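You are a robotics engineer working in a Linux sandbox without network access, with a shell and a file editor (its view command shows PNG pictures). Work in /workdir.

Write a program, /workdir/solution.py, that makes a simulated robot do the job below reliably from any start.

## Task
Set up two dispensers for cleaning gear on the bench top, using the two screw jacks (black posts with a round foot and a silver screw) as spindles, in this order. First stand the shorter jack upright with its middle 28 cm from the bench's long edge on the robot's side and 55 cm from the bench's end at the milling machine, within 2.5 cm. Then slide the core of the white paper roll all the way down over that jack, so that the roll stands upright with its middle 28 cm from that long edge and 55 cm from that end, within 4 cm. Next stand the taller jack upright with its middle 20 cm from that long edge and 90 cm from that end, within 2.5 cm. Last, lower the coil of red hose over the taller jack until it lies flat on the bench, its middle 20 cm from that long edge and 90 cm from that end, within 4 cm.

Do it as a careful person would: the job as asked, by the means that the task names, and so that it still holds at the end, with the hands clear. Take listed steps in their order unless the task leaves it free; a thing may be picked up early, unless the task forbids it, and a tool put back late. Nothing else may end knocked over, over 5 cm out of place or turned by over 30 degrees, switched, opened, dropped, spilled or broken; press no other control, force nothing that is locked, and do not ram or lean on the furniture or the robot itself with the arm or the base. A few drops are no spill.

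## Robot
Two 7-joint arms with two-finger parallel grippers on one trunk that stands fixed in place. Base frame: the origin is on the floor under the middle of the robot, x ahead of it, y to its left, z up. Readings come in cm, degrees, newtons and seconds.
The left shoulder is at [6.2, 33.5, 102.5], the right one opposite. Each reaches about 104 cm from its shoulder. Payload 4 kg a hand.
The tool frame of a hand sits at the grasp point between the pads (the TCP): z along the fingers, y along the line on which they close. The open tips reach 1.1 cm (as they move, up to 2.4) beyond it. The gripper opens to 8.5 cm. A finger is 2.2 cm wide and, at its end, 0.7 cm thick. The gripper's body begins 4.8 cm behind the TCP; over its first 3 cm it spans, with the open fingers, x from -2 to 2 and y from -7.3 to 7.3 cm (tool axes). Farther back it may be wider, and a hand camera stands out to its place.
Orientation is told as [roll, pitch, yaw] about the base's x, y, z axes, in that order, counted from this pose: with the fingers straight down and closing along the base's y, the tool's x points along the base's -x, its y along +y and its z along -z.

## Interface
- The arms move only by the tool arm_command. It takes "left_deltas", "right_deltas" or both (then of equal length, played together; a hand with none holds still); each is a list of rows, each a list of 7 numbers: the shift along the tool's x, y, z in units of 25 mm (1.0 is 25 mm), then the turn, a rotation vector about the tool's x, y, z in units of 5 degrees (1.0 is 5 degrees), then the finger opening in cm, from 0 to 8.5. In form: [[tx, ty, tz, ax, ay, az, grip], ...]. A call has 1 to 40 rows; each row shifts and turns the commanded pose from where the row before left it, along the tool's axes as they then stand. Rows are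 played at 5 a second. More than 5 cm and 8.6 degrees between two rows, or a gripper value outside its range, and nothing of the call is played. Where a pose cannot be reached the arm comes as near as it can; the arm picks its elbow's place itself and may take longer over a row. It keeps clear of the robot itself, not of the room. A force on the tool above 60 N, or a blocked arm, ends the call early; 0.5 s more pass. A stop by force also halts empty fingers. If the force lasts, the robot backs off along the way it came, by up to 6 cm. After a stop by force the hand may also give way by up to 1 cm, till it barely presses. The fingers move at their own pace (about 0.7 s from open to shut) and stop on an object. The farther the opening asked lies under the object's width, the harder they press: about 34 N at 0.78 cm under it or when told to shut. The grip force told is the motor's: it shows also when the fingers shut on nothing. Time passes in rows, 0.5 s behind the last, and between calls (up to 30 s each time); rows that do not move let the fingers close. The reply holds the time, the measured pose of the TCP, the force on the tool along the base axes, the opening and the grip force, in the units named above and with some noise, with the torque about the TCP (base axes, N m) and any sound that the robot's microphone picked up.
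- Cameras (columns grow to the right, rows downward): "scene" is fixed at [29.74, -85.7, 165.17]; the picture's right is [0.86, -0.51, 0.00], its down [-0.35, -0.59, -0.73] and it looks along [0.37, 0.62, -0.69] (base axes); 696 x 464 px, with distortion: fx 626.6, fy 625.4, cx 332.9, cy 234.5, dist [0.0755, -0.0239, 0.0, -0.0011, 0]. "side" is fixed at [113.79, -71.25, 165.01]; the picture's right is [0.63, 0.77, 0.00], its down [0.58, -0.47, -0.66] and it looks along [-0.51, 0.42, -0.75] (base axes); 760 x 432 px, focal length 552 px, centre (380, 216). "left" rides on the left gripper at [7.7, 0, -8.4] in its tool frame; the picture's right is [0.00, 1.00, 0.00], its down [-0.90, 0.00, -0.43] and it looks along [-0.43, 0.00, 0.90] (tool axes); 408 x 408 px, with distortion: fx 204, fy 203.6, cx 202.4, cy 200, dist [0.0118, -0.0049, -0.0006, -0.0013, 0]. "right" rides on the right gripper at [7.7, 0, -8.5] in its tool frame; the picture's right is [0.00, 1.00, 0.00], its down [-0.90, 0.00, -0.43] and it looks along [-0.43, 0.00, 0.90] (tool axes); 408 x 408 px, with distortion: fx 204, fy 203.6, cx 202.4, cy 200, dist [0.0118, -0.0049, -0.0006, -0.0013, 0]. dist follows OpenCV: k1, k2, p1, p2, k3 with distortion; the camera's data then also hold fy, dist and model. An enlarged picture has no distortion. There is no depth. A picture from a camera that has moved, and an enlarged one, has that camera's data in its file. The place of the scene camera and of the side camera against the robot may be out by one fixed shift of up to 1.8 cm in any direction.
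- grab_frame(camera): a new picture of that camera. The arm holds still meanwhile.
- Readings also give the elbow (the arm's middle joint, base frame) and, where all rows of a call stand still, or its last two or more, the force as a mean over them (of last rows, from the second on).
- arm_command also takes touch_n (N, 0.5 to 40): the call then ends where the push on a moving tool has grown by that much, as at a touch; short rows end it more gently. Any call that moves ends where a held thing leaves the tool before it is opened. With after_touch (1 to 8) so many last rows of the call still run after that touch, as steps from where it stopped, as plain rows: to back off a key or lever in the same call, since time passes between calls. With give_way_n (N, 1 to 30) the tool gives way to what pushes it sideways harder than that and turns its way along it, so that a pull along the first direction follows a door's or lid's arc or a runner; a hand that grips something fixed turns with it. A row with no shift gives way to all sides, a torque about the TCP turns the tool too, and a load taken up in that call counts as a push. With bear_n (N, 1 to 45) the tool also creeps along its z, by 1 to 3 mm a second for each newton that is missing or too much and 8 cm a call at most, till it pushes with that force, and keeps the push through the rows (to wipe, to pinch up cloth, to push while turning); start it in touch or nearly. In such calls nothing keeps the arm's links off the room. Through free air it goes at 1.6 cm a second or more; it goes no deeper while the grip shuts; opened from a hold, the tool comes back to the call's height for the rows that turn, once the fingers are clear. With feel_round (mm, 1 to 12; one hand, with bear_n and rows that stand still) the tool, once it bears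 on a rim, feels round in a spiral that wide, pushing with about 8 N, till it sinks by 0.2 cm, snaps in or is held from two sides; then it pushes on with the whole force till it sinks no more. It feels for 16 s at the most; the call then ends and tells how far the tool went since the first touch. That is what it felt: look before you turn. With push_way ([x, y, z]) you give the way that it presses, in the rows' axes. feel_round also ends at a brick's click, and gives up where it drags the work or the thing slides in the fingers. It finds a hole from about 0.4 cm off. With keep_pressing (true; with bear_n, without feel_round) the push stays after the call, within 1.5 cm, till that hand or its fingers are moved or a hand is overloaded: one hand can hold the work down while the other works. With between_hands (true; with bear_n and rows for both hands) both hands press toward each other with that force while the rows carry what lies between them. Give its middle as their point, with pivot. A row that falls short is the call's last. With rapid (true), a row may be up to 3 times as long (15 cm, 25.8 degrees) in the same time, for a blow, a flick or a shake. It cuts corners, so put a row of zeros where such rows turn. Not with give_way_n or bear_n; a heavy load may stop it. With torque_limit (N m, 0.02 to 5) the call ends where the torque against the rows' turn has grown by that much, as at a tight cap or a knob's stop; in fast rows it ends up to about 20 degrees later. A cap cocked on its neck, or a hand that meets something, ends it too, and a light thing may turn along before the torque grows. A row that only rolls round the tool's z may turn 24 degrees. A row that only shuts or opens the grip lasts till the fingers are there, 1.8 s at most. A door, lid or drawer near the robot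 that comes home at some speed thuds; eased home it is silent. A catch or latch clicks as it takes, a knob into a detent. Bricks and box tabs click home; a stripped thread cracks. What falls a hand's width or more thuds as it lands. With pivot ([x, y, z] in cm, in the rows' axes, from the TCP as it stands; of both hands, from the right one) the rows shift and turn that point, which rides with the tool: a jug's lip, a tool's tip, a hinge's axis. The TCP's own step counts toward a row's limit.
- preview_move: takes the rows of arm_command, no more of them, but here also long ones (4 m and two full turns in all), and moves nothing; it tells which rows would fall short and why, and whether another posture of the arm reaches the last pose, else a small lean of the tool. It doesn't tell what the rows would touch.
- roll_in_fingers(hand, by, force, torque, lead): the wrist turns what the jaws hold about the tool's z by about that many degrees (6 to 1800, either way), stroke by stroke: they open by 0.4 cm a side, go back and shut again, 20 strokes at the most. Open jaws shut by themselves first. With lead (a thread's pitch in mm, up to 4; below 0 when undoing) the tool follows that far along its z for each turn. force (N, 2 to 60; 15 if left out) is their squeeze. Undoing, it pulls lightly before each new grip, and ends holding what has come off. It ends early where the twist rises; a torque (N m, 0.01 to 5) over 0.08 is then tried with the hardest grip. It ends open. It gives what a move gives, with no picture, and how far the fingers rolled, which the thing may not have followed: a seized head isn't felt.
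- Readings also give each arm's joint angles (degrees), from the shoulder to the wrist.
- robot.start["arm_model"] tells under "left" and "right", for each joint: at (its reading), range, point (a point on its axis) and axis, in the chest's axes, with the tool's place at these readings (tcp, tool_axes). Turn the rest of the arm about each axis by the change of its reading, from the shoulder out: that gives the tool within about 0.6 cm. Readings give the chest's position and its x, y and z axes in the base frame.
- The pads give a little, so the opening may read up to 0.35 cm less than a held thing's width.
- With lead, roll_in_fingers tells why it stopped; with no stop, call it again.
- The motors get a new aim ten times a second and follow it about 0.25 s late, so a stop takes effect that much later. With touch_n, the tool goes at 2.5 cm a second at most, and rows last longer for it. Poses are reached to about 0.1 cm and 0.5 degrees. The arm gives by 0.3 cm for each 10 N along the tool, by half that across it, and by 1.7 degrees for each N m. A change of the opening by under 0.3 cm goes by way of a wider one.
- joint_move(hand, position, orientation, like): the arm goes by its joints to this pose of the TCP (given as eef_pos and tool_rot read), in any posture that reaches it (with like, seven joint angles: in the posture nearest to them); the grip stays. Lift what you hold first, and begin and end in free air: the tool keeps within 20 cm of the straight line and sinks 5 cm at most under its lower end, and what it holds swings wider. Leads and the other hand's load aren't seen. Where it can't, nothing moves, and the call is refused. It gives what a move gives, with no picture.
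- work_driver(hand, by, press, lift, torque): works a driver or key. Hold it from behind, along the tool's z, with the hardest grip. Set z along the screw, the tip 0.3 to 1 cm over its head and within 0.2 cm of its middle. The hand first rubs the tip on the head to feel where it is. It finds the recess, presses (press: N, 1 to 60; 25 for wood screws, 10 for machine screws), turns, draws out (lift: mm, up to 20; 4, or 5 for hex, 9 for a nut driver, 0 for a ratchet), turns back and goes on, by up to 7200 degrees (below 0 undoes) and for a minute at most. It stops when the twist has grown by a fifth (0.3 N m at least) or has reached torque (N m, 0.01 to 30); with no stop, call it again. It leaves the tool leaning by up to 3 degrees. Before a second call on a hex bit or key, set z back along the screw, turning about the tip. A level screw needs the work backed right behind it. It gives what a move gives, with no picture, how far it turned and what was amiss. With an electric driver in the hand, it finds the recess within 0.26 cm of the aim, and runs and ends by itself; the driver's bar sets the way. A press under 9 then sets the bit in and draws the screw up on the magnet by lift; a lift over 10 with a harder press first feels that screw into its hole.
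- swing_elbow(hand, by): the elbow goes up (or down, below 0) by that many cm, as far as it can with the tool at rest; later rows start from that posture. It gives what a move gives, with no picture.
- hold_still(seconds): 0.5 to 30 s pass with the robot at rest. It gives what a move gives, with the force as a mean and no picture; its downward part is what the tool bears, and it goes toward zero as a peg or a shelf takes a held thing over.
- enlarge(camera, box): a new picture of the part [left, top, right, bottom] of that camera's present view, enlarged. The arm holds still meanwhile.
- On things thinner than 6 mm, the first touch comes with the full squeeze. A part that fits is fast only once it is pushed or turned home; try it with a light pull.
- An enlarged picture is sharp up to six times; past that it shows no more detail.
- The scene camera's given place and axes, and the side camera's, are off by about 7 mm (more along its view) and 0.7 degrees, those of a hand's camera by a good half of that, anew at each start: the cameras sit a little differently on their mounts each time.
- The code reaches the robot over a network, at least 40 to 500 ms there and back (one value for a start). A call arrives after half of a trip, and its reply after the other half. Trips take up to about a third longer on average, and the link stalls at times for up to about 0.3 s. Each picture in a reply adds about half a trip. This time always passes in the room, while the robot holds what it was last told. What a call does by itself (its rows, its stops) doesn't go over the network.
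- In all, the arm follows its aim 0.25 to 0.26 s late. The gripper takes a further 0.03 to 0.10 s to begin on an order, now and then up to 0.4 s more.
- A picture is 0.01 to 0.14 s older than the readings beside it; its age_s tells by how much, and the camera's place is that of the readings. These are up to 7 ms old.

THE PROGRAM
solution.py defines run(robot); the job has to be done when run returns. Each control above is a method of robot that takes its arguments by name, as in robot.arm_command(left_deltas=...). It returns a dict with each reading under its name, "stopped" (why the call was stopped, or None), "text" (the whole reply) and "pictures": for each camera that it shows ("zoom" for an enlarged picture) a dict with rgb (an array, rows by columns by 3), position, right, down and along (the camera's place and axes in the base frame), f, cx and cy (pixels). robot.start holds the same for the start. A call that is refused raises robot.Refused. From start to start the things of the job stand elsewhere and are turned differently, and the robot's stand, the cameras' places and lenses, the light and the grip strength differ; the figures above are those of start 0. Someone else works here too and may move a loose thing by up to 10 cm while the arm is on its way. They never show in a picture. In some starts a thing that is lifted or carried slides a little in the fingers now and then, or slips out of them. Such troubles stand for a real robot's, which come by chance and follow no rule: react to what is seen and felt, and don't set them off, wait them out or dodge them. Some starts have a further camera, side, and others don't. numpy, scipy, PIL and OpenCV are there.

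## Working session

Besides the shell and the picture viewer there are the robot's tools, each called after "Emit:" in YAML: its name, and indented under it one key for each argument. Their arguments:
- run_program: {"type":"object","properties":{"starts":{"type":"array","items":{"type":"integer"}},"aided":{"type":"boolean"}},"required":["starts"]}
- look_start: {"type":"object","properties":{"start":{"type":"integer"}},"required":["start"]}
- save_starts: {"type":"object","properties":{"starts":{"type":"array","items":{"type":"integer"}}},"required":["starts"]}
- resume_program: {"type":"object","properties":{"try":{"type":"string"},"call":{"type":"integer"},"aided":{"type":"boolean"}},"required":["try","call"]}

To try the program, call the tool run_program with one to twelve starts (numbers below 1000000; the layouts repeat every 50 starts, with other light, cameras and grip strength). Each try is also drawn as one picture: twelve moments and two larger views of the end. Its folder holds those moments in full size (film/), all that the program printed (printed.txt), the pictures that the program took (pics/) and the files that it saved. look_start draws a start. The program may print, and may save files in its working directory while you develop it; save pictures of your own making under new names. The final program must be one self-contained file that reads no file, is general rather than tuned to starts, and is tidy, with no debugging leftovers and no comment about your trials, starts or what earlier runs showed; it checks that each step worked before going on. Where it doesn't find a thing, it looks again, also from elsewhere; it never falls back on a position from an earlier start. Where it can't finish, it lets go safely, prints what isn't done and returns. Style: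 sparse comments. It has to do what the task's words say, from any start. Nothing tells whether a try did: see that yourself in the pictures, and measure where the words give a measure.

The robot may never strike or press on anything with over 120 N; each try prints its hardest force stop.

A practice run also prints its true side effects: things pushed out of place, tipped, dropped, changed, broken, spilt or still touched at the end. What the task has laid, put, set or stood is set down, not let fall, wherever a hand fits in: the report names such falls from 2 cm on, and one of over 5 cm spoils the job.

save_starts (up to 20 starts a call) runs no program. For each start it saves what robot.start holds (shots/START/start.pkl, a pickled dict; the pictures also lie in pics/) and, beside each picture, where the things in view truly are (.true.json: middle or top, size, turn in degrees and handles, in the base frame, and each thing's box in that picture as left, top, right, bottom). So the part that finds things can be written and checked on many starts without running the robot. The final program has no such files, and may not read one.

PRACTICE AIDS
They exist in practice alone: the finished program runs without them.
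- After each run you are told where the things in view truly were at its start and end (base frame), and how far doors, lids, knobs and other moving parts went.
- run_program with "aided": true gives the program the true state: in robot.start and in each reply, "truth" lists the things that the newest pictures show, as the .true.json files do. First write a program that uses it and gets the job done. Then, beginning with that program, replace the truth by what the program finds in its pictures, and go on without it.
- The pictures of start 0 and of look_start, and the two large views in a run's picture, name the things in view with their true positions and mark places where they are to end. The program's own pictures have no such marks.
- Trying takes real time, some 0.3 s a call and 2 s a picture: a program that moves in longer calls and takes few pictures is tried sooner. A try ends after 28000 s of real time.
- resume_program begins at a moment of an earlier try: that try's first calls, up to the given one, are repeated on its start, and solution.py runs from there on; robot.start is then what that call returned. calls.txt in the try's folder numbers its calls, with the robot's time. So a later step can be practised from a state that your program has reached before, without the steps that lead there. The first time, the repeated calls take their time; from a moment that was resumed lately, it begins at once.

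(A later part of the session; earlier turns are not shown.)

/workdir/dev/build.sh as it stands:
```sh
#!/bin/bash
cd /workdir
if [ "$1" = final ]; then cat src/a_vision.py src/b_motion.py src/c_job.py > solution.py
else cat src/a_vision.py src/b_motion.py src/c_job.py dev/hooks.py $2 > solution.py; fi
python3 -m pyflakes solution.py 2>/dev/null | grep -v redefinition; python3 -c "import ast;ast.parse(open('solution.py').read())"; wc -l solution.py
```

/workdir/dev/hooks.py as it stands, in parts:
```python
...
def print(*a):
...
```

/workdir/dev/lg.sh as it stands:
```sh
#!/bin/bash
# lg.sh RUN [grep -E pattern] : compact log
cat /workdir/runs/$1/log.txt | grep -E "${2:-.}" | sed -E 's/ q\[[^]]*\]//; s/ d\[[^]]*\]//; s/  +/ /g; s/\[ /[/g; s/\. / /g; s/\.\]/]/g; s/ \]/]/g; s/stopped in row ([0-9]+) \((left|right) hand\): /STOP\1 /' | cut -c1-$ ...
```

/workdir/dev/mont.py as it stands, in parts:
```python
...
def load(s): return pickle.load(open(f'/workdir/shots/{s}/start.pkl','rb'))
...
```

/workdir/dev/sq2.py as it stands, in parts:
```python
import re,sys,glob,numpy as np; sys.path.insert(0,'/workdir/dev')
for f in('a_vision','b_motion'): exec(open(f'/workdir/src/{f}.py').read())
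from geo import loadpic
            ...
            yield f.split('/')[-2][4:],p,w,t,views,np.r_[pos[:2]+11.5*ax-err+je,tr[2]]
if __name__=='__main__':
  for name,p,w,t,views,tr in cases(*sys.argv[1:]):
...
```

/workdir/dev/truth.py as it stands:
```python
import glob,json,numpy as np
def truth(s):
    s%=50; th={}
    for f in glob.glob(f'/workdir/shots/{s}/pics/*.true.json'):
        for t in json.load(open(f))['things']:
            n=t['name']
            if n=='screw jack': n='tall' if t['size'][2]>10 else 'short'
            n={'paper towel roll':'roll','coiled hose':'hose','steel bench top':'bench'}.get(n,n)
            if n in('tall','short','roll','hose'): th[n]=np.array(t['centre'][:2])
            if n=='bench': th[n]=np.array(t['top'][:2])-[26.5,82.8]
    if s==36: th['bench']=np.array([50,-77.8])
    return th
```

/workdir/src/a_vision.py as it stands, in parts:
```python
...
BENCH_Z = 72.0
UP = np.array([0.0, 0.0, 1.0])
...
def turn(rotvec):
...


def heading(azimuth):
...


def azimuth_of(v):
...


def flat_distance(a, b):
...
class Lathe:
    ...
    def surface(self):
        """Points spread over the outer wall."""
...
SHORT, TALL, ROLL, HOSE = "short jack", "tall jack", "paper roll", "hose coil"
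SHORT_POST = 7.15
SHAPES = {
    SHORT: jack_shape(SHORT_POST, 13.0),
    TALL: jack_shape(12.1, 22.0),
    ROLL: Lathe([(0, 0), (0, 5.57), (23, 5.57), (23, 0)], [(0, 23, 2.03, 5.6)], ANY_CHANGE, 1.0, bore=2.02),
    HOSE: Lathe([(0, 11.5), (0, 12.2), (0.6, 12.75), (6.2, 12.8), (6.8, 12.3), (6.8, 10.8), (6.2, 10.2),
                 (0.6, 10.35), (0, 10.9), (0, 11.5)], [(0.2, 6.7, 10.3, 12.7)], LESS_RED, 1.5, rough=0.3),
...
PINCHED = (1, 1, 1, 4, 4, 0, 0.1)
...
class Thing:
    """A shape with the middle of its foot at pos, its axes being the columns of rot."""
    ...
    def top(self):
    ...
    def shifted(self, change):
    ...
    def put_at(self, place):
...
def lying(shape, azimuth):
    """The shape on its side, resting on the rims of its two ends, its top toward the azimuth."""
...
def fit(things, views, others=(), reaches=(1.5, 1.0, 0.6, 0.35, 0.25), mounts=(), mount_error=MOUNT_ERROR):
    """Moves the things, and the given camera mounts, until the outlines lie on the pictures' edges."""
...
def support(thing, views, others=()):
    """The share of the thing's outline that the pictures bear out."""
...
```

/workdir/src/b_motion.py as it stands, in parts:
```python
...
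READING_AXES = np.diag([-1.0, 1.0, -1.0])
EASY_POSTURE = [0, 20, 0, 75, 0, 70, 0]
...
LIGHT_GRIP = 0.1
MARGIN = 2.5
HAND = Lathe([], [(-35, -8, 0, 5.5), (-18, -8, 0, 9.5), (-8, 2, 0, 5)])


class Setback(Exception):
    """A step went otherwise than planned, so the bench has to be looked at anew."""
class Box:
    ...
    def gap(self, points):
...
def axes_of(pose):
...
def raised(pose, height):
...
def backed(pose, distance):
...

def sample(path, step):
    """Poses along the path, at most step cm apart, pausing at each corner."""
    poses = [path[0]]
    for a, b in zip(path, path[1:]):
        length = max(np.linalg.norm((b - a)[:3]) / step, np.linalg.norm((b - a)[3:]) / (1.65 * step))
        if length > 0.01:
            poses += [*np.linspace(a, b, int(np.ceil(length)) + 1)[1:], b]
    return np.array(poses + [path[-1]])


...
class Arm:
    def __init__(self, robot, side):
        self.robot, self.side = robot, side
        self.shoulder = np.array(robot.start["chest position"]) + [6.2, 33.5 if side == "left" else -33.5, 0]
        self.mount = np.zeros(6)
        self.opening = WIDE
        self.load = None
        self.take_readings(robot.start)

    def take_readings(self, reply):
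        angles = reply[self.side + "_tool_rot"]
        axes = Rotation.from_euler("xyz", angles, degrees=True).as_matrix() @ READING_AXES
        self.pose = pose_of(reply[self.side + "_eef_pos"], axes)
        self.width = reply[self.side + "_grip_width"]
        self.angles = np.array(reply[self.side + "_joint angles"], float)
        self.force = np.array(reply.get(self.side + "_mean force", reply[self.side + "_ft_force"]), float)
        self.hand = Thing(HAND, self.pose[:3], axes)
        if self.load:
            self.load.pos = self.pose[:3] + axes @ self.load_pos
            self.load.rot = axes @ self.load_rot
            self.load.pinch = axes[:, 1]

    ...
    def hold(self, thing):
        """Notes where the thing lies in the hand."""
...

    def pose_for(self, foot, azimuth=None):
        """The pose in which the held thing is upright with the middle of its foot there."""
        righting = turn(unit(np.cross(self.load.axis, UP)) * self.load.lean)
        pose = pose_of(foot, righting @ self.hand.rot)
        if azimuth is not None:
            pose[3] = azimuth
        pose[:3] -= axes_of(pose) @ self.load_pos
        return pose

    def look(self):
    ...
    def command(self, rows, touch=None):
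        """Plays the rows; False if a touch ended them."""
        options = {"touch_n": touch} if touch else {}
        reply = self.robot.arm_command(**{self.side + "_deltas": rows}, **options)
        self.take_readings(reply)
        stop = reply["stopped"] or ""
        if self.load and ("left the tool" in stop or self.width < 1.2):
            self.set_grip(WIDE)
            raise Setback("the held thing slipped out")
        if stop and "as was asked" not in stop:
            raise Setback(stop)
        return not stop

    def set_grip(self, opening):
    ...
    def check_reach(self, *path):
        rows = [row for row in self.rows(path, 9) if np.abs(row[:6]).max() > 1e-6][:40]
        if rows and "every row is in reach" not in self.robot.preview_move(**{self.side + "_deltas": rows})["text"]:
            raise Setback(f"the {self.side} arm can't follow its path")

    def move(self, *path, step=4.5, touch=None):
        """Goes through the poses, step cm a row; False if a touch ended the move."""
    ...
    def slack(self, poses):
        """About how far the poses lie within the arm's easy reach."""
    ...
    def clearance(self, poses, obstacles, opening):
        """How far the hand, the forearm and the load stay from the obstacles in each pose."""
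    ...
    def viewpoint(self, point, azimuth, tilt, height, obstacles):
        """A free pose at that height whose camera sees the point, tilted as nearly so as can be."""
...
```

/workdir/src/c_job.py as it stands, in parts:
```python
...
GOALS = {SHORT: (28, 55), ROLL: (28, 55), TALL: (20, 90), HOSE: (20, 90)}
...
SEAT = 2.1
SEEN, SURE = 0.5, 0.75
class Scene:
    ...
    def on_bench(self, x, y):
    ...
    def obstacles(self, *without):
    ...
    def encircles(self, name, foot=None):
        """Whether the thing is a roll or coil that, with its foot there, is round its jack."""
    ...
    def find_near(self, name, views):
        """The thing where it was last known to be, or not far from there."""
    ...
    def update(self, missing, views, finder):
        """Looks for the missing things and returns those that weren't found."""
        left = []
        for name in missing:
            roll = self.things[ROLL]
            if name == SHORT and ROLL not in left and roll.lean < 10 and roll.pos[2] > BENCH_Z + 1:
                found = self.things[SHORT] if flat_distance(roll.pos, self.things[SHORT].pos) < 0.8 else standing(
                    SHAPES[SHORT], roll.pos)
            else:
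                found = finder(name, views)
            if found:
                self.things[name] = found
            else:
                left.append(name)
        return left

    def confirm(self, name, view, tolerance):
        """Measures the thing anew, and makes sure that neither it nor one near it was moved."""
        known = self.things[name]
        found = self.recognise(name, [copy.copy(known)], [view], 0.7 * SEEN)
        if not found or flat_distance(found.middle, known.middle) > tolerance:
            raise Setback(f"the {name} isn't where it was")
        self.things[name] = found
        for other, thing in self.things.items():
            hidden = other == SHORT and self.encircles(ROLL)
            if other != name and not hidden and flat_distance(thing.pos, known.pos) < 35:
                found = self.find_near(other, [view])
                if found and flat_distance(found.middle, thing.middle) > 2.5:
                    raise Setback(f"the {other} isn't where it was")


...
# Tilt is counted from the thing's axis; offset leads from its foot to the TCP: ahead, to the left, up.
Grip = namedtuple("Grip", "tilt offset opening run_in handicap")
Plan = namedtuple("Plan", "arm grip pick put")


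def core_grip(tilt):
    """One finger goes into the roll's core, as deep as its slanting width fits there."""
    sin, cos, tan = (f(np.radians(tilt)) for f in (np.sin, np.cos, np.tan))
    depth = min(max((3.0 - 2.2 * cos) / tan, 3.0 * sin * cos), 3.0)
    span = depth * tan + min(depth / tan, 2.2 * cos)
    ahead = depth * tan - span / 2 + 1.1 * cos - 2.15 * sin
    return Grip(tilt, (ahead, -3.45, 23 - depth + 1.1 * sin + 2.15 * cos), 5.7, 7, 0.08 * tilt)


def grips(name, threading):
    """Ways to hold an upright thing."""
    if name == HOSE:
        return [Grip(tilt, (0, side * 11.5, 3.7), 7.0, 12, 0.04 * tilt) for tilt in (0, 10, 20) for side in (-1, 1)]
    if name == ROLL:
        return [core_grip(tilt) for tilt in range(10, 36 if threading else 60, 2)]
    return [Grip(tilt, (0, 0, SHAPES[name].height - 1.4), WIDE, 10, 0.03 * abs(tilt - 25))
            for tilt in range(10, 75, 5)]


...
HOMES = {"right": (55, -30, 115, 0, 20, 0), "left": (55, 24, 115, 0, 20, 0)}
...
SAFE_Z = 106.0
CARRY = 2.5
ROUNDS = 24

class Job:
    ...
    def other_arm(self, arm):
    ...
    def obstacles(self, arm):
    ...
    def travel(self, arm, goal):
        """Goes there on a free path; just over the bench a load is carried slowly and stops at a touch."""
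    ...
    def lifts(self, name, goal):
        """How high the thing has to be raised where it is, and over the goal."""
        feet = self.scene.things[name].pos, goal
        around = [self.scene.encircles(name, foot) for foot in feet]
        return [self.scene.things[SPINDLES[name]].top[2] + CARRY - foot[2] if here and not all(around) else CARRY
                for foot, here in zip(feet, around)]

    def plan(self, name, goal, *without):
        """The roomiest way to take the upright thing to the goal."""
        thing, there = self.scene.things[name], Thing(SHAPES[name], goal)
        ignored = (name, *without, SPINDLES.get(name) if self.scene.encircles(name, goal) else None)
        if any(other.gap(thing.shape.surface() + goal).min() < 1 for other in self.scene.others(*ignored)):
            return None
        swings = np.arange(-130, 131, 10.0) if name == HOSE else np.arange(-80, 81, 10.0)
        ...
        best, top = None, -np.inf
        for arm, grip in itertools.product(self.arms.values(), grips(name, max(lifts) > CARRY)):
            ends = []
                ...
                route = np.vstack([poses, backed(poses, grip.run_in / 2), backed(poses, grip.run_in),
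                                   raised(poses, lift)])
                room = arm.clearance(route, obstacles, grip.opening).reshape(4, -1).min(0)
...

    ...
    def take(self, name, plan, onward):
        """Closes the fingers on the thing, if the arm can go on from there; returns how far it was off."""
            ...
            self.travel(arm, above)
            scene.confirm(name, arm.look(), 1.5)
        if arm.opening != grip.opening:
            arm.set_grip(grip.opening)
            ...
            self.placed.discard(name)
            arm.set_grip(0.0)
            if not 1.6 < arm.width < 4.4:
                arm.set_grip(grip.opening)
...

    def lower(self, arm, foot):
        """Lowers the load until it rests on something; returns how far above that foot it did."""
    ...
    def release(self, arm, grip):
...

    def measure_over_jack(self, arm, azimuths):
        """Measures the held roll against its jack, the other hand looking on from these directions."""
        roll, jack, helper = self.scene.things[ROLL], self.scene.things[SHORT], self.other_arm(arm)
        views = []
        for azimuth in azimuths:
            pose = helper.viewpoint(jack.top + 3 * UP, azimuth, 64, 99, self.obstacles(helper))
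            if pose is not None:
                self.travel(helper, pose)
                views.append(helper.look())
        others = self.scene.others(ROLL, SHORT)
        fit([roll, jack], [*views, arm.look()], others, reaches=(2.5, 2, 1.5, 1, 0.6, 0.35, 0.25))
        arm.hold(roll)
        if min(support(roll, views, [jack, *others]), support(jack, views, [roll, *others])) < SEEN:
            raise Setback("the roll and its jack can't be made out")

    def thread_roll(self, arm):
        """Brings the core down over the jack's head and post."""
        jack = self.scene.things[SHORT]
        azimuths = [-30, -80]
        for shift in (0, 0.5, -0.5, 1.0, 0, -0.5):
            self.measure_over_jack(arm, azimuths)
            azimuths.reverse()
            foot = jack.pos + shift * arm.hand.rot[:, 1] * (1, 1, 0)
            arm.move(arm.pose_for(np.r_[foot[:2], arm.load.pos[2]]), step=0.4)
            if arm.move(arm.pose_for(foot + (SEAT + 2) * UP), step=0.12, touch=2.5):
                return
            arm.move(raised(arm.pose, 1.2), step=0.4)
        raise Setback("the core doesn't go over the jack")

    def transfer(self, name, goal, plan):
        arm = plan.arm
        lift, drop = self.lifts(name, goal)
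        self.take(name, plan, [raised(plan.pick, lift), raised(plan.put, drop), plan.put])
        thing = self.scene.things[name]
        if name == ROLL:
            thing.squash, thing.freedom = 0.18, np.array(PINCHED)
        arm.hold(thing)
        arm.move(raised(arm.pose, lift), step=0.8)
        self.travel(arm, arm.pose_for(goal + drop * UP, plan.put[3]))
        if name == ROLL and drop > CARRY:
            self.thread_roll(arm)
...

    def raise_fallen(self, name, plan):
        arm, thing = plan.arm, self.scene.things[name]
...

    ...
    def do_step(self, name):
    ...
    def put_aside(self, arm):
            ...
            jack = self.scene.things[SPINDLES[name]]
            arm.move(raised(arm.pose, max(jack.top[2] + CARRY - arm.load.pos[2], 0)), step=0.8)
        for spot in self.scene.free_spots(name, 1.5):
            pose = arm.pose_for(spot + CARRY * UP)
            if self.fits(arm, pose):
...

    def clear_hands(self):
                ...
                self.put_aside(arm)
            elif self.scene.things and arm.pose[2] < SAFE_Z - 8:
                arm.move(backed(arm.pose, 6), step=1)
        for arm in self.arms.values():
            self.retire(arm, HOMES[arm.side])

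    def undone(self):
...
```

```bash
cd /workdir && cp -r src src_v2 && python3 - <<'EOF'
import re
def sub(f, a, b, n=1):
    s = open(f).read(); assert s.count(a) >= 1, a; 
    if n == 1: assert s.count(a) == 1, ('multi', a)
    open(f, 'w').write(s.replace(a, b))
B, C = 'src/b_motion.py', 'src/c_job.py'
sub(B, '''def sample(path, step):''', '''def lifted(pose, thing, height):
    """The pose after raising the held thing. A roll is leant back as it rises, which brings the wrist nearer."""
    tilted = pose + np.array([0, 0, 0, 0, ROLL_LEAN * height if thing.shape is SHAPES[ROLL] else 0, 0])
    lever = np.einsum("...ij,...kj,...k->...i", axes_of(tilted), axes_of(pose), pose[..., :3] - thing.pos)
    return np.concatenate([thing.pos + lever + height * UP, tilted[..., 3:]], -1)


def sample(path, step):''')
sub(B, 'MARGIN = 2.5\n', 'MARGIN = 2.5\nROLL_LEAN = 0.5\n')
sub(B, '''    def pose_for(self, foot, azimuth=None):
        """The pose in which the held thing is upright with the middle of its foot there."""''',
'''    def pose_for(self, foot, height=0.0, azimuth=None):
        """The pose in which the held thing is lifted by height from standing with its foot there."""''')
sub(B, '''        pose[:3] -= axes_of(pose) @ self.load_pos
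        return pose
''', '''        pose[:3] -= axes_of(pose) @ self.load_pos
        return lifted(pose, Thing(self.load.shape, foot), height)
''')
sub(B, '''or self.width < 1.2):''', '''or self.width < max(1.2, self.opening + 0.07)):''')

sub(C, '''Grip = namedtuple("Grip", "tilt offset opening run_in handicap")''', '''Grip = namedtuple("Grip", "tilt offset opening run_in handicap pinch", defaults=[0.0, 0.0])''')
sub(C, '''def core_grip(tilt):''', '''def core_grip(tilt, pinch=0.0):''')
sub(C, '''min(max((3.0 - 2.2 * cos) / tan, 3.0 * sin * cos), 3.0)''', '''min(max((CORE_ROOM - 2.2 * cos) / tan, CORE_ROOM * sin * cos), 3.9)''')
sub(C, '''5.7, 7, 0.08 * tilt)''', '''5.7, 7, 0.08 * tilt, pinch)''')
sub(C, '''Plan = namedtuple("Plan", "arm grip pick put")
''', '''Plan = namedtuple("Plan", "arm grip pick put")
CORE_ROOM = 3.25
''')
sub(C, '''        return [core_grip(tilt) for tilt in range(10, 36 if threading else 60, 2)]
''', '''        # A firm pinch would flatten the core too much for the jack's post.
        return [core_grip(tilt, 3.15) for tilt in range(10, 23, 2)] if threading else [
            core_grip(tilt) for tilt in range(10, 60, 2)]
''')
sub(C, '''CARRY = 2.5
''', '''CARRY, HOVER = 2.5, 4.0
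''')
sub(C, '''top[2] + CARRY - foot[2] if here''', '''top[2] + HOVER - foot[2] if here''')
sub(C, '''        for arm, grip in itertools.product(self.arms.values(), grips(name, max(lifts) > CARRY)):''',
'''        threading = self.scene.encircles(name) or self.scene.encircles(name, goal)
        for arm, grip in itertools.product(self.arms.values(), grips(name, threading)):''')
sub(C, '''                                   raised(poses, lift)])''', '''                                   lifted(poses, end, lift)])''')
sub(C, '''            arm.set_grip(0.0)
            if not 1.6 < arm.width < 4.4:''', '''            arm.set_grip(grip.pinch)
            if not max(1.6, grip.pinch + 0.07) < arm.width < 4.4:''')
s = open(C).read()
a = s.index('    def measure_over_jack'); b = s.index('    def raise_fallen')
s = s[:a] + '''    def measure_over_jack(self, arm, azimuths):
        """Measures the held roll against its jack, the other hand looking on from these directions."""
        things, helper = self.scene.things, self.other_arm(arm)
        views = []
        for azimuth in azimuths:
            pose = helper.viewpoint(things[SHORT].top + 3 * UP, azimuth, 64, 99, self.obstacles(helper))
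            if pose is not None:
                self.travel(helper, pose)
                views.append(helper.look())
        own_view, others = arm.look(), self.scene.others(ROLL, SHORT)
        best, enough = None, SEEN
        # The roll may have turned between the pads.
        for angle in (0, 8, -8, 16, -16):
            roll, jack = copy.copy(arm.load), copy.copy(things[SHORT])
            swing = turn(angle * roll.pinch)
            roll.pos, roll.rot = arm.hand.pos + swing @ (roll.pos - arm.hand.pos), swing @ roll.rot
            fit([roll, jack], [*views, own_view], others, reaches=(2.5, 2, 1.5, 1, 0.6, 0.35, 0.25))
            score = support(roll, views, [jack, *others])
            if score > enough and support(jack, views, [roll, *others]) > SEEN:
                best, enough = (roll, jack), score
            if enough > SURE:
                break
        if best is None:
            raise Setback("the roll and its jack can't be made out")
        things[ROLL], things[SHORT] = best
        arm.hold(things[ROLL])

    def thread_roll(self, arm):
        """Brings the core down over the jack's head and post."""
        azimuths = [-30, -80]
        for shift in (0.1, 0.4, -0.2, 0.1, 0.7, -0.5):
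            self.measure_over_jack(arm, azimuths)
            azimuths.reverse()
            seat = self.scene.things[SHORT].pos + SEAT * UP + shift * arm.hand.rot[:, 1] * (1, 1, 0)
            start, end = arm.pose_for(seat, arm.load.pos[2] - seat[2]), arm.pose_for(seat, CARRY)
            arm.check_reach(start, end)
            arm.move(start, step=0.4)
            if arm.move(end, step=0.12, touch=2.5) or arm.load.pos[2] < seat[2] + CARRY + 0.5:
                return
            arm.move(lifted(arm.pose, arm.load, 1.2), step=0.4)
        raise Setback("the core doesn't go over the jack")

    def transfer(self, name, goal, plan):
        arm, things = plan.arm, self.scene.things
        lift, drop = self.lifts(name, goal)
        onto_jack = name == ROLL and self.scene.encircles(name, goal)
        self.take(name, plan, [lifted(plan.pick, things[name], lift),
                               lifted(plan.put, Thing(SHAPES[name], goal), drop), plan.put])
        if name == ROLL:
            things[name].squash, things[name].freedom = 0.12, np.array(PINCHED)
        arm.hold(things[name])
        arm.move(lifted(arm.pose, arm.load, lift), step=0.8)
        if not (onto_jack and self.scene.encircles(name)):
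            self.travel(arm, arm.pose_for(goal, drop, plan.put[3]))
        if onto_jack:
            if arm.load.pos[2] > BENCH_Z + SHORT_POST - 0.5:
                self.thread_roll(arm)
            goal = np.r_[arm.load.pos[:2], goal[2]]
        elif not arm.move(arm.pose_for(goal, drop), step=0.5, touch=4):
            raise Setback("the load touched something")
        if self.lower(arm, goal) > 4:
            raise Setback("the load met something on its way down")
        self.release(arm, plan.grip)
        things[name].pos[2] = goal[2]

''' + s[b:]
open(C, 'w').write(s)
sub(C, '''            arm.move(raised(arm.pose, max(jack.top[2] + CARRY - arm.load.pos[2], 0)), step=0.8)''',
 '''            arm.move(lifted(arm.pose, arm.load, max(jack.top[2] + HOVER - arm.load.pos[2], 0)), step=0.8)''')
sub(C, '''arm.pose_for(spot + CARRY * UP)''', '''arm.pose_for(spot, CARRY)''')
sub(C, '''            elif self.scene.things and arm.pose[2] < SAFE_Z - 8:
                arm.move(backed(arm.pose, 6), step=1)''', '''            elif self.scene.things and arm.pose[2] < SAFE_Z - 8:
                if arm.opening < 5:
                    arm.set_grip(5.7)
                arm.move(backed(arm.pose, 6), step=1)''')
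sub(C, '''        """Measures the thing anew, and makes sure that neither it nor one near it was moved."""''', '''        """Measures the thing anew and makes sure that it wasn't moved."""''')
sub(C, '''        self.things[name] = found
        for other, thing in self.things.items():
            hidden = other == SHORT and self.encircles(ROLL)
            if other != name and not hidden and flat_distance(thing.pos, known.pos) < 35:
                found = self.find_near(other, [view])
                if found and flat_distance(found.middle, thing.middle) > 2.5:
                    raise Setback(f"the {other} isn't where it was")
''', '''        self.things[name] = found

    def confirm_around(self, name, view):
        """Makes sure that no thing near this one shows up in another place than it had."""
        for other, thing in self.things.items():
            hidden = other == SHORT and self.encircles(ROLL)
            if other != name and not hidden and flat_distance(thing.pos, self.things[name].pos) < 35:
                found = self.find_near(other, [view])
                if found and flat_distance(found.middle, thing.middle) > 2.5 and support(
                        found, [view], self.others(other)) > SURE:
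                    raise Setback(f"the {other} isn't where it was")
''')
sub(C, '''            scene.confirm(name, arm.look(), 1.5)
        if arm.opening''', '''            view = arm.look()
            scene.confirm(name, view, 1.5)
            scene.confirm_around(name, view)
        if arm.opening''')
EOF
cat > dev/fake.py <<'EOF'
import sys,time; sys.path.insert(0,'/workdir/dev')
for f in('a_vision','b_motion','c_job'): exec(open(f'/workdir/src/{f}.py').read())
from truth import truth
np.set_printoptions(precision=1,suppress=True,linewidth=200)
KEY={SHORT:'short',TALL:'tall',ROLL:'roll',HOSE:'hose'}
class Fake:
    class Refused(Exception): pass
    def __init__(s):
        s.p={h:np.array(HOMES[h][:3],float) for h in HOMES}; s.R={h:axes_of(HOMES[h]) for h in HOMES}; s.w={h:8.5 for h in HOMES}; s.start=s.rep(); s.rows=0; s.job=None
    def rep(s,stop=None):
        r={'chest position':[0,0,102.5],'stopped':stop}
        for h in HOMES: r.update({h+'_eef_pos':s.p[h].copy(),h+'_tool_rot':Rotation.from_matrix(s.R[h]@READING_AXES).as_euler('xyz',degrees=True),h+'_grip_width':s.w[h],h+'_elbow':[0,0,0],h+'_joint angles':EASY_POSTURE,h+'_ft_force':[0,0,0],h+'_mean force':[0,0,0]})
        return r
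    def preview_move(s,**k): return {'text':'every row is in reach'}
    def joint_move(s,hand,position,orientation,like=None):
        s.p[hand]=np.array(position); s.R[hand]=Rotation.from_euler('xyz',orientation,degrees=True).as_matrix()@READING_AXES; return s.rep()
    def arm_command(s,touch_n=None,**k):
        (h,rows),=k.items(); h=h.split('_')[0]; arm=s.job.arms[h]
        for r in rows:
            assert np.linalg.norm(r[:3])*2.5<=5 and np.linalg.norm(r[3:6])*5<=8.6
            s.p[h]=s.p[h]+s.R[h]@r[:3]*2.5; s.R[h]=s.R[h]@turn(np.array(r[3:6])*5); s.w[h]=max(r[6],3.45); s.rows+=1
            if touch_n and arm.load:
                z=(s.p[h]+s.R[h]@arm.load_pos)[2]; floor=72+(SEAT if arm.load.shape is SHAPES[ROLL] and s.job.scene.encircles(ROLL) else 0)
                if z<floor: return s.rep('as was asked')
        return s.rep()
def go(seed,jit,setup=None):
    T=truth(seed); rb=Fake(); job=rb.job=Job(rb); out=[]; sc=job.scene
    sc.bench=Thing(BenchTop,np.r_[T['bench'],72]); sc.things={n:Thing(SHAPES[n],np.r_[T[k],72]) for n,k in KEY.items()}
    rng=np.random.default_rng(seed+jit*100)
    while jit:
        n=list(KEY)[rng.integers(4)]; t=sc.things[n].shifted(np.r_[heading(rng.uniform(0,360))*rng.uniform(6,10),np.zeros(4)])
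        if jit>=100 and n!=HOSE: t=lying(t.shape,rng.uniform(0,360)).put_at(t.pos)
        elif jit>=100: continue
        pts=t.shape.surface()@t.rot.T+t.pos
        if pts[:,0].min()>T['bench'][0] and all(o.gap(pts).min()>1 for o in sc.obstacles(n)):
            sc.things[n]=t; out.append(f"[{KEY[n]}{t.pos[:2]}"+(f" az{azimuth_of(t.axis):.0f}]" if jit>=100 else "]")); break
    job.survey=lambda:None; sc.confirm=sc.confirm_around=lambda *a:None; Arm.look=lambda s:None
    def mo(arm,az):
        h=job.other_arm(arm)
        for a in az:
            p=h.viewpoint(sc.things[SHORT].top+3*UP,a,64,99,job.obstacles(h))
            if p is None: out.append('NOVIEW')
            else:
                job.travel(h,p)
                if p[4]<56: out.append(f'view{p[4]:.0f}')
    job.measure_over_jack=mo
    tr=job.transfer
    def transfer(name,goal,plan):
        sw=plan.pick[3]-azimuth_of(plan.pick[:3]-plan.arm.shoulder)
        out.append(f"{KEY[name][0]}:{plan.arm.side[0]}{plan.grip.tilt}/{sw:.0f}"+('' if flat_distance(goal,sc.on_bench(*GOALS[name]))<1 else '(P)')); tr(name,goal,plan)
    job.transfer=transfer
    rf=job.raise_fallen
    def raise_fallen(name,plan): out.append(f"RAISE:{plan.arm.side[0]}{plan.pick[3:]}>{plan.put[-1][3:5]}"); rf(name,plan)
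    job.raise_fallen=raise_fallen
    fp=Arm.find_path
    def find_path(arm,goal,obs):
        p=fp(arm,goal,obs); ps=sample(p,1.); c=arm.clearance(ps,obs,arm.width).min()
        if c<1 or arm.slack(ps).min()<-.3: out.append(f"c{c:.1f}s{arm.slack(ps).min():.1f}")
        if arm.load and p[:,2].max()>max(p[0,2],p[-1,2])+1: out.append('HIGH')
        return p
    Arm.find_path=find_path; t0=time.time()
    for i in range(10):
        try:
            job.clear_hands()
            if not job.undone(): break
            job.do_step(job.undone()[0])
        except Setback as e:
            if '!!'+str(e) not in out: out.append('!!'+str(e))
    Arm.find_path=fp
    return f"{seed} {time.time()-t0:.0f}s "+' '.join(out)+(' UNDONE' if job.undone() else '')
if __name__=='__main__':
    from multiprocessing import Pool
    with Pool(2) as p:
        for r in p.starmap(go,[(s,int(sys.argv[1])) for s in range(int(sys.argv[2]),int(sys.argv[3]))]): print(r[:260])
EOF
time OMP_NUM_THREADS=1 python3 dev/fake.py 0 0 50
```

```text
0 4s s:r25/0 r:r22/3 t:r25/0 h:l20/-31
1 8s s:r25/0 r:r36/2(P) r:r22/-8 t:l25/0 h:l0/9
2 7s s:r25/0 r:r32/2(P) r:r22/-8 t:r25/0 h:l0/-65
3 7s s:r45/20 r:r34/2(P) r:r22/-8 t:l25/0 h:l0/-53
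4 4s s:r30/0 r:r22/3 t:l35/0 h:l0/54
5 4s s:r35/40 r:r22/3 t:r25/0 h:l0/-66
6 4s s:r25/0 r:r16/3 t:l25/0 h:l0/30
7 9s s:r30/0 r:r48/2(P) r:r22/-8 t:l25/0 h:l0/54
8 7s s:r25/0 r:r40/2(P) r:r22/-8 t:r25/0 h:l0/19
9 5s s:r25/0 r:r22/3 t:l25/0 h:l0/-78
10 11s s:r25/0 r:l22/3(P) r:r22/-7 t:l25/0 h:l0/42
11 4s s:r25/0 r:r22/-8 t:r25/0 h:l0/-53
12 4s s:r10/0 r:r16/4 t:l25/0 h:l0/-66
13 5s s:r25/0 r:r16/3 t:l25/0 h:l0/9
14 5s s:r25/0 r:r34/2(P) r:r22/-8 t:r25/0 h:l0/-65
15 3s s:r25/0 r:r20/-7 t:l25/0 h:l0/-53
16 3s s:r25/0 r:r16/4 t:r25/0 h:l0/-78
17 5s s:r25/0 r:r32/2(P) r:r22/-8 t:r25/0 h:l0/41
18 3s s:r25/0 r:r16/3 t:l25/0 h:l0/19
19 3s s:r25/0 r:r22/-8 t:r25/0 h:l0/-66
20 7s s:r25/0 r:r52/2(P) r:r22/-8 t:l25/0 h:l0/-65
21 4s s:r10/0 r:r16/4 t:l25/0 h:l0/-65
22 3s s:r25/0 r:r22/-8 t:l25/0 h:l0/54
23 3s s:r25/0 r:r16/3 t:r25/0 h:l0/30
24 3s s:r25/0 r:r22/3 t:r30/0 h:l0/-102
25 4s s:r25/0 r:r16/4 t:l25/0 h:l0/-65
26 4s s:r25/0 r:r22/-8 t:l25/0 h:l0/20
27 3s s:r25/0 r:r22/-8 t:r25/0 h:l0/-65
28 4s s:r25/10 r:r16/3 t:l25/0 h:l0/19
29 3s s:r25/0 r:r16/-7 t:l25/0 h:l0/42
30 4s s:r25/0 r:r22/3 t:r25/0 h:l20/-0
31 3s s:r25/0 r:r22/3 t:r25/0 h:l20/-31
32 8s s:r25/0 r:r52/2(P) r:r22/-8 t:r30/0 h:l0/-102
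33 7s s:r25/0 r:r42/2(P) r:r22/-8 t:l25/0 h:l20/-31
34 3s s:r10/0 r:r16/4 t:r25/0 h:l0/-77
35 3s s:r25/0 r:r16/3 t:l25/0 h:l0/-53
36 5s s:r25/0 r:l22/3(P) r:r22/-8 t:r25/0 h:l0/-53
37 7s s:r25/0 r:r54/2(P) r:r22/-8 t:r25/0 h:l0/-65
38 4s s:r25/40 r:r18/3 t:l25/0 h:l0/-54
39 6s s:r25/0 r:r46/2(P) r:r22/-8 t:l25/0 h:l0/-66
40 4s s:r25/0 r:r16/3 t:r25/0 h:l0/10 c0.9s2.6
41 6s s:r10/-10 r:r30/2(P) r:r22/-8 t:r25/0 h:l0/-66
42 4s s:r25/20 r:r16/3 t:l25/0 h:l0/20
43 3s s:r25/0 r:r22/-8 t:r25/0 h:l0/-66
44 6s s:r25/0 r:r34/2(P) r:r22/-8 t:r30/0 h:l0/54
45 3s s:r25/0 r:r16/3 t:l25/0 h:l0/19
46 3s s:r25/0 r:r18/-7 t:l25/0 h:l0/10
47 4s s:r25/0 r:r16/3 t:r25/0 h:l0/20
48 6s s:r25/0 r:r48/2(P) r:r22/-8 t:l25/0 h:l0/9
49 3s s:r25/0 r:r16/4 t:l25/0 h:l0/19
real	2m9.927s
user	3m52.043s
sys	0m1.692s
```

```bash
cd /workdir && dev/build.sh
```

```text
1334 solution.py
```

Emit:
run_program:
  starts: [0,1,5,7]
  aided: true

```text
start 0: the program ran to its end; ended at 349 s after 153 calls; force stops 0; side effects: none; picture: runs/017_start0/film.png
truly, at the start (base frame, cm): screw jack middle [84.2, -44.5, 75.6], turned 160.0 degrees; steel bench top top [81.5, -5.0, 72.0], turned 180.0 degrees; paper towel roll middle [71.7, -16.9, 83.5], turned -88.0 degrees; screw jack middle [58.2, -24.1, 78.0], turned -11.0 degrees; coiled hose middle [71.0, 24.8, 75.4], turned 17.0 degrees; cycle stop button middle [52.3, -72.9, 112.6], slid to -0.0 (shut 0.0, open 0.4); cycle start button middle [52.3, -73.8, 117.4], slid to -0.0 (shut 0.0, open 0.4); emergency stop button middle [52.5, -72.7, 122.9], slid to 0.0 (shut 0.0, open 0.8); jack five head middle [58.2, -24.1, 93.0], turned to -0.0 degrees (shut 0.0, open 3600.0); feed dial middle [63.5, -72.9, 113.2],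 turned to 30.0 degrees (shut -90.0, open 90.0); end key middle [60.7, -74.4, 117.9], slid to -0.0 (shut 0.0, open 0.2); count zero key middle [58.3, -75.0, 120.8], slid to -0.0 (shut 0.0, open 0.2); rel key middle [63.0, -74.4, 117.7], slid to -0.0 (shut 0.0, open 0.2); hold key middle [60.6, -75.0, 120.8], slid to -0.0 (shut 0.0, open 0.2); c lock key middle [58.0, -75.6, 123.7], slid to -0.0 (shut 0.0, open 0.2); jack five thread middle [58.2, -24.1, 86.3], slid to -0.0 (shut 0.0, open 2.0)
truly, at the end (base frame, cm): screw jack middle [83.2, -33.0, 75.6], turned 161.0 degrees; steel bench top top [81.5, -5.0, 72.0], turned 180.0 degrees; paper towel roll middle [82.9, -32.7, 85.5], turned -104.0 degrees; screw jack middle [75.2, 2.2, 78.0], turned 5.0 degrees; coiled hose middle [74.8, 2.8, 75.4], turned 22.0 degrees; degreaser bottle trigger middle [58.1, 48.9, 90.0], turned to -0.0 degrees (shut 0.0, open 20.0); jack five head middle [75.2, 2.2, 93.0], turned to -0.0 degrees (shut 0.0, open 3600.0); jack five thread middle [75.2, 2.2, 86.3], slid to -0.0 (shut 0.0, open 2.0); jack three head middle [83.2, -33.0, 84.0], turned to 0.0 degrees (shut 0.0, open 3600.0); cycle stop button middle [52.3, -72.9, 112.6], slid to -0.0 (shut 0.0, open 0.4); emergency stop button middle [52.5, -72.7, 122.9], slid to 0.0 (shut 0.0, open 0.8); feed dial middle [63.5, -72.9, 113.2], turned to 30.0 degrees (shut -90.0, open 90.0); degreaser bottle middle [61.0, 50.0, 83.2], turned 20.0 degrees; cycle start button middle [52.3, -73.8, 117.4], slid to -0.0 (shut 0.0, open 0.4)
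truly, parts that move: cycle stop button slides from 0 (shut) to 4 (open) mm: -0 at the start, -0 to -0 on the way, -0 at the end; cycle start button slides from 0 (shut) to 4 (open) mm: -0 at the start, -0 to -0 on the way, -0 at the end; emergency stop button slides from 0 (shut) to 8 (open) mm: 0 at the start, 0 to 0 on the way, 0 at the end; jack five head turns from 0 (shut) to 3600 (open) degrees: -0 at the start, -0 to -0 on the way, -0 at the end; feed dial turns from -90 (shut) to 90 (open) degrees: 30 at the start, 30 to 30 on the way, 30 at the end; end key slides from 0 (shut) to 2 (open) mm: -0 at the start, -0 to -0 on the way, -0 at the end; count zero key slides from 0 (shut) to 2 (open) mm: -0 at the start, -0 to -0 on the way, -0 at the end; rel key slides from 0 (shut) to 2 (open) mm: -0 at the start, -0 to -0 on the way, -0 at the end

start 1: the program ran to its end; ended at 367 s after 202 calls; force stops 0; side effects: none; picture: runs/017_start1/film.png
truly, at the start (base frame, cm): screw jack middle [73.8, -32.9, 75.6], turned -85.0 degrees; steel bench top top [76.5, 5.0, 72.0], turned -180.0 degrees; paper towel roll middle [88.0, -11.0, 83.5], turned 60.0 degrees; screw jack middle [57.4, -10.2, 78.0], turned 165.0 degrees; coiled hose middle [67.5, 32.2, 75.4], turned 87.0 degrees; jack five head middle [57.4, -10.2, 93.0], turned to -0.0 degrees (shut 0.0, open 3600.0); jack five thread middle [57.4, -10.2, 86.3], slid to -0.0 (shut 0.0, open 2.0); jack three head middle [73.8, -32.9, 84.0], turned to -0.0 degrees (shut 0.0, open 3600.0); jack three thread middle [73.8, -32.9, 79.3], slid to -0.0 (shut 0.0, open 2.0); degreaser bottle trigger middle [53.1, 59.0, 90.0], turned to -0.0 degrees (shut 0.0, open 20.0)
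truly, at the end (base frame, cm): screw jack middle [78.0, -22.8, 75.6], turned -74.0 degrees; paper towel roll middle [78.1, -22.5, 85.5], turned 53.0 degrees; screw jack middle [70.1, 12.1, 78.0], turned -179.0 degrees; coiled hose middle [70.6, 12.0, 75.4], turned 86.0 degrees; jack five head middle [70.1, 12.1, 93.0], turned to 0.4 degrees (shut 0.0, open 3600.0); jack five thread middle [70.1, 12.1, 86.3], slid to 0.0 (shut 0.0, open 2.0); jack three head middle [78.0, -22.8, 84.0], turned to 2.7 degrees (shut 0.0, open 3600.0); jack three thread middle [78.0, -22.8, 79.3], slid to 0.0 (shut 0.0, open 2.0); degreaser bottle trigger middle [53.1, 59.0, 90.0], turned to -0.0 degrees (shut 0.0, open 20.0)
truly, parts that move: jack five head turns from 0 (shut) to 3600 (open) degrees: -0 at the start, -0 to 0.4 on the way, 0.4 at the end; jack five thread slides from 0 (shut) to 20 (open) mm: -0 at the start, -0 to -0 on the way, 0 at the end; jack three head turns from 0 (shut) to 3600 (open) degrees: -0 at the start, -0 to 3.1 on the way, 2.7 at the end; jack three thread slides from 0 (shut) to 20 (open) mm: -0 at the start, -0 to -0 on the way, 0 at the end; degreaser bottle trigger turns from 0 (shut) to 20 (open) degrees: -0 at the start, -0 to -0 on the way, -0 at the end; program eighteen key slides from 0 (shut) to 2 (open) mm: -0 at the start, -0 to -0 on the way, -0 at the end; program fifteen key slides from 0 (shut) to 2 (open) mm: -0 at the start, -0 to -0 on the way, -0 at the end; program seventeen key slides from 0 (shut) to 2 (open) mm: -0 at the start, -0 to -0 on the way, -0 at the end

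start 5: the program ran to its end; ended at 368 s after 171 calls; force stops 0; side effects: none; picture: runs/017_start5/film.png
truly, at the start (base frame, cm): screw jack middle [61.2, -18.4, 75.6], turned 172.0 degrees; steel bench top top [76.5, 0.0, 72.0], turned 180.0 degrees; paper towel roll middle [81.5, -15.0, 83.5], turned 84.0 degrees; screw jack middle [59.6, -8.7, 78.0], turned 162.0 degrees; coiled hose middle [68.5, 30.9, 75.4], turned 5.0 degrees; jack five head middle [59.6, -8.7, 93.0], turned to -0.0 degrees (shut 0.0, open 3600.0); jack three head middle [61.2, -18.4, 84.0], turned to -0.0 degrees (shut 0.0, open 3600.0); jack five thread middle [59.6, -8.7, 86.3], slid to -0.0 (shut 0.0, open 2.0); jack three thread middle [61.2, -18.4, 79.3], slid to -0.0 (shut 0.0, open 2.0); degreaser bottle trigger middle [53.1, 53.9, 90.0], turned to -0.0 degrees (shut 0.0, open 20.0)
truly, at the end (base frame, cm): screw jack middle [78.1, -28.0, 75.6], turned 150.0 degrees; steel bench top top [76.5, 0.0, 72.0], turned 180.0 degrees; paper towel roll middle [78.4, -27.9, 85.5], turned 74.0 degrees; screw jack middle [70.1, 7.1, 78.0], turned 171.0 degrees; coiled hose middle [70.2, 7.1, 75.4], turned 3.0 degrees; jack five head middle [70.1, 7.1, 93.0], turned to 1.6 degrees (shut 0.0, open 3600.0); jack five thread middle [70.1, 7.1, 86.3], slid to 0.0 (shut 0.0, open 2.0); jack three head middle [78.1, -28.0, 84.0], turned to -0.0 degrees (shut 0.0, open 3600.0); degreaser bottle trigger middle [53.1, 53.9, 90.0], turned to -0.0 degrees (shut 0.0, open 20.0); jack three thread middle [78.1, -28.0, 79.3], slid to -0.0 (shut 0.0, open 2.0)
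truly, parts that move: jack five head turns from 0 (shut) to 3600 (open) degrees: -0 at the start, -0 to 1.6 on the way, 1.6 at the end; jack three head turns from 0 (shut) to 3600 (open) degrees: -0 at the start, -0 to -0 on the way, -0 at the end; jack five thread slides from 0 (shut) to 20 (open) mm: -0 at the start, -0 to -0 on the way, 0 at the end; jack three thread slides from 0 (shut) to 20 (open) mm: -0 at the start, -0 to -0 on the way, -0 at the end; degreaser bottle trigger turns from 0 (shut) to 20 (open) degrees: -0 at the start, -0 to -0 on the way, -0 at the end; vice two front jaw slides from 0 (shut) to 12 (open) mm: 6.1 at the start, 6.1 to 6.1 on the way, 6.1 at the end; program eighteen key slides from 0 (shut) to 2 (open) mm: -0 at the start, -0 to -0 on the way, -0 at the end; program fifteen key slides from 0 (shut) to 2 (open) mm: -0 at the start, -0 to -0 on the way, -0 at the end

start 7: the program ran to its end; ended at 406 s after 202 calls; force stops 0; side effects: none; picture: runs/017_start7/film.png
truly, at the start (base frame, cm): screw jack middle [65.5, -13.7, 75.6], turned 138.0 degrees; steel bench top top [81.5, 0.0, 72.0], turned -180.0 degrees; paper towel roll middle [97.0, -24.7, 83.5], turned 177.0 degrees; screw jack middle [60.6, 4.3, 78.0], turned -61.0 degrees; coiled hose middle [67.6, 29.5, 75.4], turned 177.0 degrees; jack five head middle [60.6, 4.3, 93.0], turned to -0.0 degrees (shut 0.0, open 3600.0); jack three head middle [65.5, -13.7, 84.0], turned to -0.0 degrees (shut 0.0, open 3600.0); jack three thread middle [65.5, -13.7, 79.3], slid to -0.0 (shut 0.0, open 2.0); jack five thread middle [60.6, 4.3, 86.3], slid to -0.0 (shut 0.0, open 2.0); degreaser bottle trigger middle [58.1, 54.0, 90.0], turned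 to -0.0 degrees (shut 0.0, open 20.0)
truly, at the end (base frame, cm): screw jack middle [83.1, -27.8, 75.6], turned 104.0 degrees; steel bench top top [81.5, 0.0, 72.0], turned -180.0 degrees; paper towel roll middle [83.3, -27.5, 85.5], turned -177.0 degrees; screw jack middle [75.5, 7.0, 78.0], turned -62.0 degrees; coiled hose middle [75.0, 6.3, 75.4], turned 174.0 degrees; jack five head middle [75.5, 7.0, 93.0], turned to 0.8 degrees (shut 0.0, open 3600.0); degreaser bottle trigger middle [58.1, 54.0, 90.0], turned to -0.0 degrees (shut 0.0, open 20.0); jack five thread middle [75.5, 7.0, 86.3], slid to 0.0 (shut 0.0, open 2.0); jack three head middle [83.1, -27.8, 84.0], turned to 0.5 degrees (shut 0.0, open 3600.0)
truly, parts that move: jack five head turns from 0 (shut) to 3600 (open) degrees: -0 at the start, -0 to 1 on the way, 0.8 at the end; jack three head turns from 0 (shut) to 3600 (open) degrees: -0 at the start, -0 to 0.5 on the way, 0.5 at the end; jack three thread slides from 0 (shut) to 20 (open) mm: -0 at the start, -0 to -0 on the way, 0 at the end; jack five thread slides from 0 (shut) to 20 (open) mm: -0 at the start, -0 to -0 on the way, 0 at the end; degreaser bottle trigger turns from 0 (shut) to 20 (open) degrees: -0 at the start, -0 to -0 on the way, -0 at the end; program eighteen key slides from 0 (shut) to 2 (open) mm: -0 at the start, -0 to -0 on the way, -0 at the end; program seventeen key slides from 0 (shut) to 2 (open) mm: -0 at the start, -0 to -0 on the way, -0 at the end; program sixteen key slides from 0 (shut) to 2 (open) mm: -0 at the start, -0 to -0 on the way, -0 at the end
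```

```bash
cd /workdir && for s in 0 1 5 7; do echo == $s; dev/lg.sh 017_start$s '!!|^> (do_step|thread|put_aside|make)|PANEL|preview|STOP|stopped' 110; done
```

```text
== 0
> do_step short jack
 #41 t93 arm r29 [83.5 -33 83.6 0.4 25.1 0] w2.43 F[-1.4 0.5 -4.3] touch5 STOP22 the force on the tool change 
> do_step paper roll
> thread_roll
 #83 t186 arm r28 [82.9 -36.2 96.9 0.4 15.9 -0.5] w3.32 F[0 0.4 0.5] touch3 STOP19 the force on the tool chang
> do_step tall jack
 #112 t258 arm r29 [75.3 2.1 92.6 27.2 25.1 0.3] w2.66 F[-0.3 0.6 -7.5] touch5 STOP23 the force on the tool ch
> do_step hose coil
 #144 t334 arm l33 [67.2 -6.1 75.9 -44.4 19.6 -0.2] w3.0 F[-0.3 -0.7 -3.7] touch10 STOP27 the force on the too
== 1
> do_step short jack
 #40 t78 arm r29 [78 -22.8 83.6 8.7 25 -0.1] w2.42 F[0.6 -0.2 -5] touch5 STOP21 the force on the tool change 
> do_step paper roll
> make_room paper roll
 #66 t112 arm r14 [85.7 -11.6 98 18 37.3 0.4] w2.71 F[-0.7 0.5 -0.8] touch4 STOP5 the force on the tool change
!! Trying again: the load touched something
> put_aside
 #67 t113 arm r30 [85.7 -11.6 98.1 17.9 37.3 0.4] w2.71 F[-0.6 -0.4 0.9] touch3 STOP2 the force on the tool ch
> do_step paper roll
> make_room paper roll
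 #93 t152 arm r29 [80.9 -5.4 95.5 23.2 36.2 0.5] w3.24 F[0.9 -0.7 0.4] touch3 STOP21 the force on the tool cha
> do_step paper roll
> thread_roll
 #133 t228 arm r27 [78.2 -26.1 96.8 8.5 15.7 -0.2] w3.34 F[0 -1 0.4] touch3 STOP18 the force on the tool chang
> do_step tall jack
 #161 t287 arm l30 [70.1 12.2 92.7 -18.4 25.1 -0.1] w2.39 F[0.4 -0.5 -7.9] touch5 STOP22 the force on the tool
> do_step hose coil
 #193 t353 arm l32 [60.4 6.3 75.6 -58.4 -0.2 0.2] w2.78 F[-0.9 0.9 -4.5] touch10 STOP25 the force on the tool 
== 5
> do_step short jack
 #40 t93 arm r29 [78.2 -28 83.6 34.3 29.8 0.3] w2.68 F[0.7 0.2 -3.7] touch5 STOP21 the force on the tool chang
> do_step paper roll
> thread_roll
 #82 t180 arm r27 [77.9 -31.6 98 2.9 17.7 3] w3.34 F[0 -0.7 -0.6] touch3 STOP18 the force on the tool change 
> do_step tall jack
 #111 t246 arm r29 [69.9 6.9 92.7 32.4 25 0.2] w2.38 F[0.9 1 -7] touch5 STOP20 the force on the tool change 
> do_step hose coil
 #131 t277 arm l27 [57.6 27.6 80.4 -72.1 -0 -0.3] w7.05 F[0.7 0.1 1.4] touch2.5 STOP17 the force on the tool c
!! Trying again: the hand met something on its way to the hose coil
> do_step hose coil
 #162 t351 arm l33 [59.4 3.3 75.8 -72.2 -0.1 0.7] w2.39 F[-1.6 0.4 -4.1] touch10 STOP25 the force on the tool 
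== 7
> do_step short jack
 #38 t74 arm r25 [66.2 -14.3 86.3 18 29.9 0.5] w2.47 F[1.3 1.9 -1.8] touch4 STOP2 the force on the tool change
!! Trying again: the load touched something
> put_aside
 #39 t76 arm r31 [66.2 -14.2 86.3 18 29.9 0.3] w2.47 F[1.2 -0.8 -3.7] touch5 STOP4 the force on the tool chang
> do_step short jack
 #65 t123 arm r29 [83.1 -27.7 83.6 4.4 30.1 -0.2] w2.42 F[0.1 -1.1 -4.5] touch5 STOP22 the force on the tool c
> do_step paper roll
> make_room paper roll
 #93 t176 arm r29 [81.3 -10.1 96.2 19.6 48.7 1] w3.08 F[0.2 -0.4 0.1] touch3 STOP19 the force on the tool chan
> do_step paper roll
> thread_roll
 #133 t259 arm r29 [83 -31 96.9 4.2 22 -0.5] w3.56 F[0.1 0.7 0.6] touch3 STOP19 the force on the tool change 
> do_step tall jack
 #161 t318 arm l29 [75 7.2 92.5 -20.8 25.2 -0.2] w2.42 F[-0.7 -0.3 -6.4] touch5 STOP21 the force on the tool c
> do_step hose coil
 #193 t391 arm l33 [64.6 11.7 75.7 69.1 -0.4 -0.5] w2.42 F[-0.7 0.9 -1.7] touch10 STOP26 the force on the tool
```

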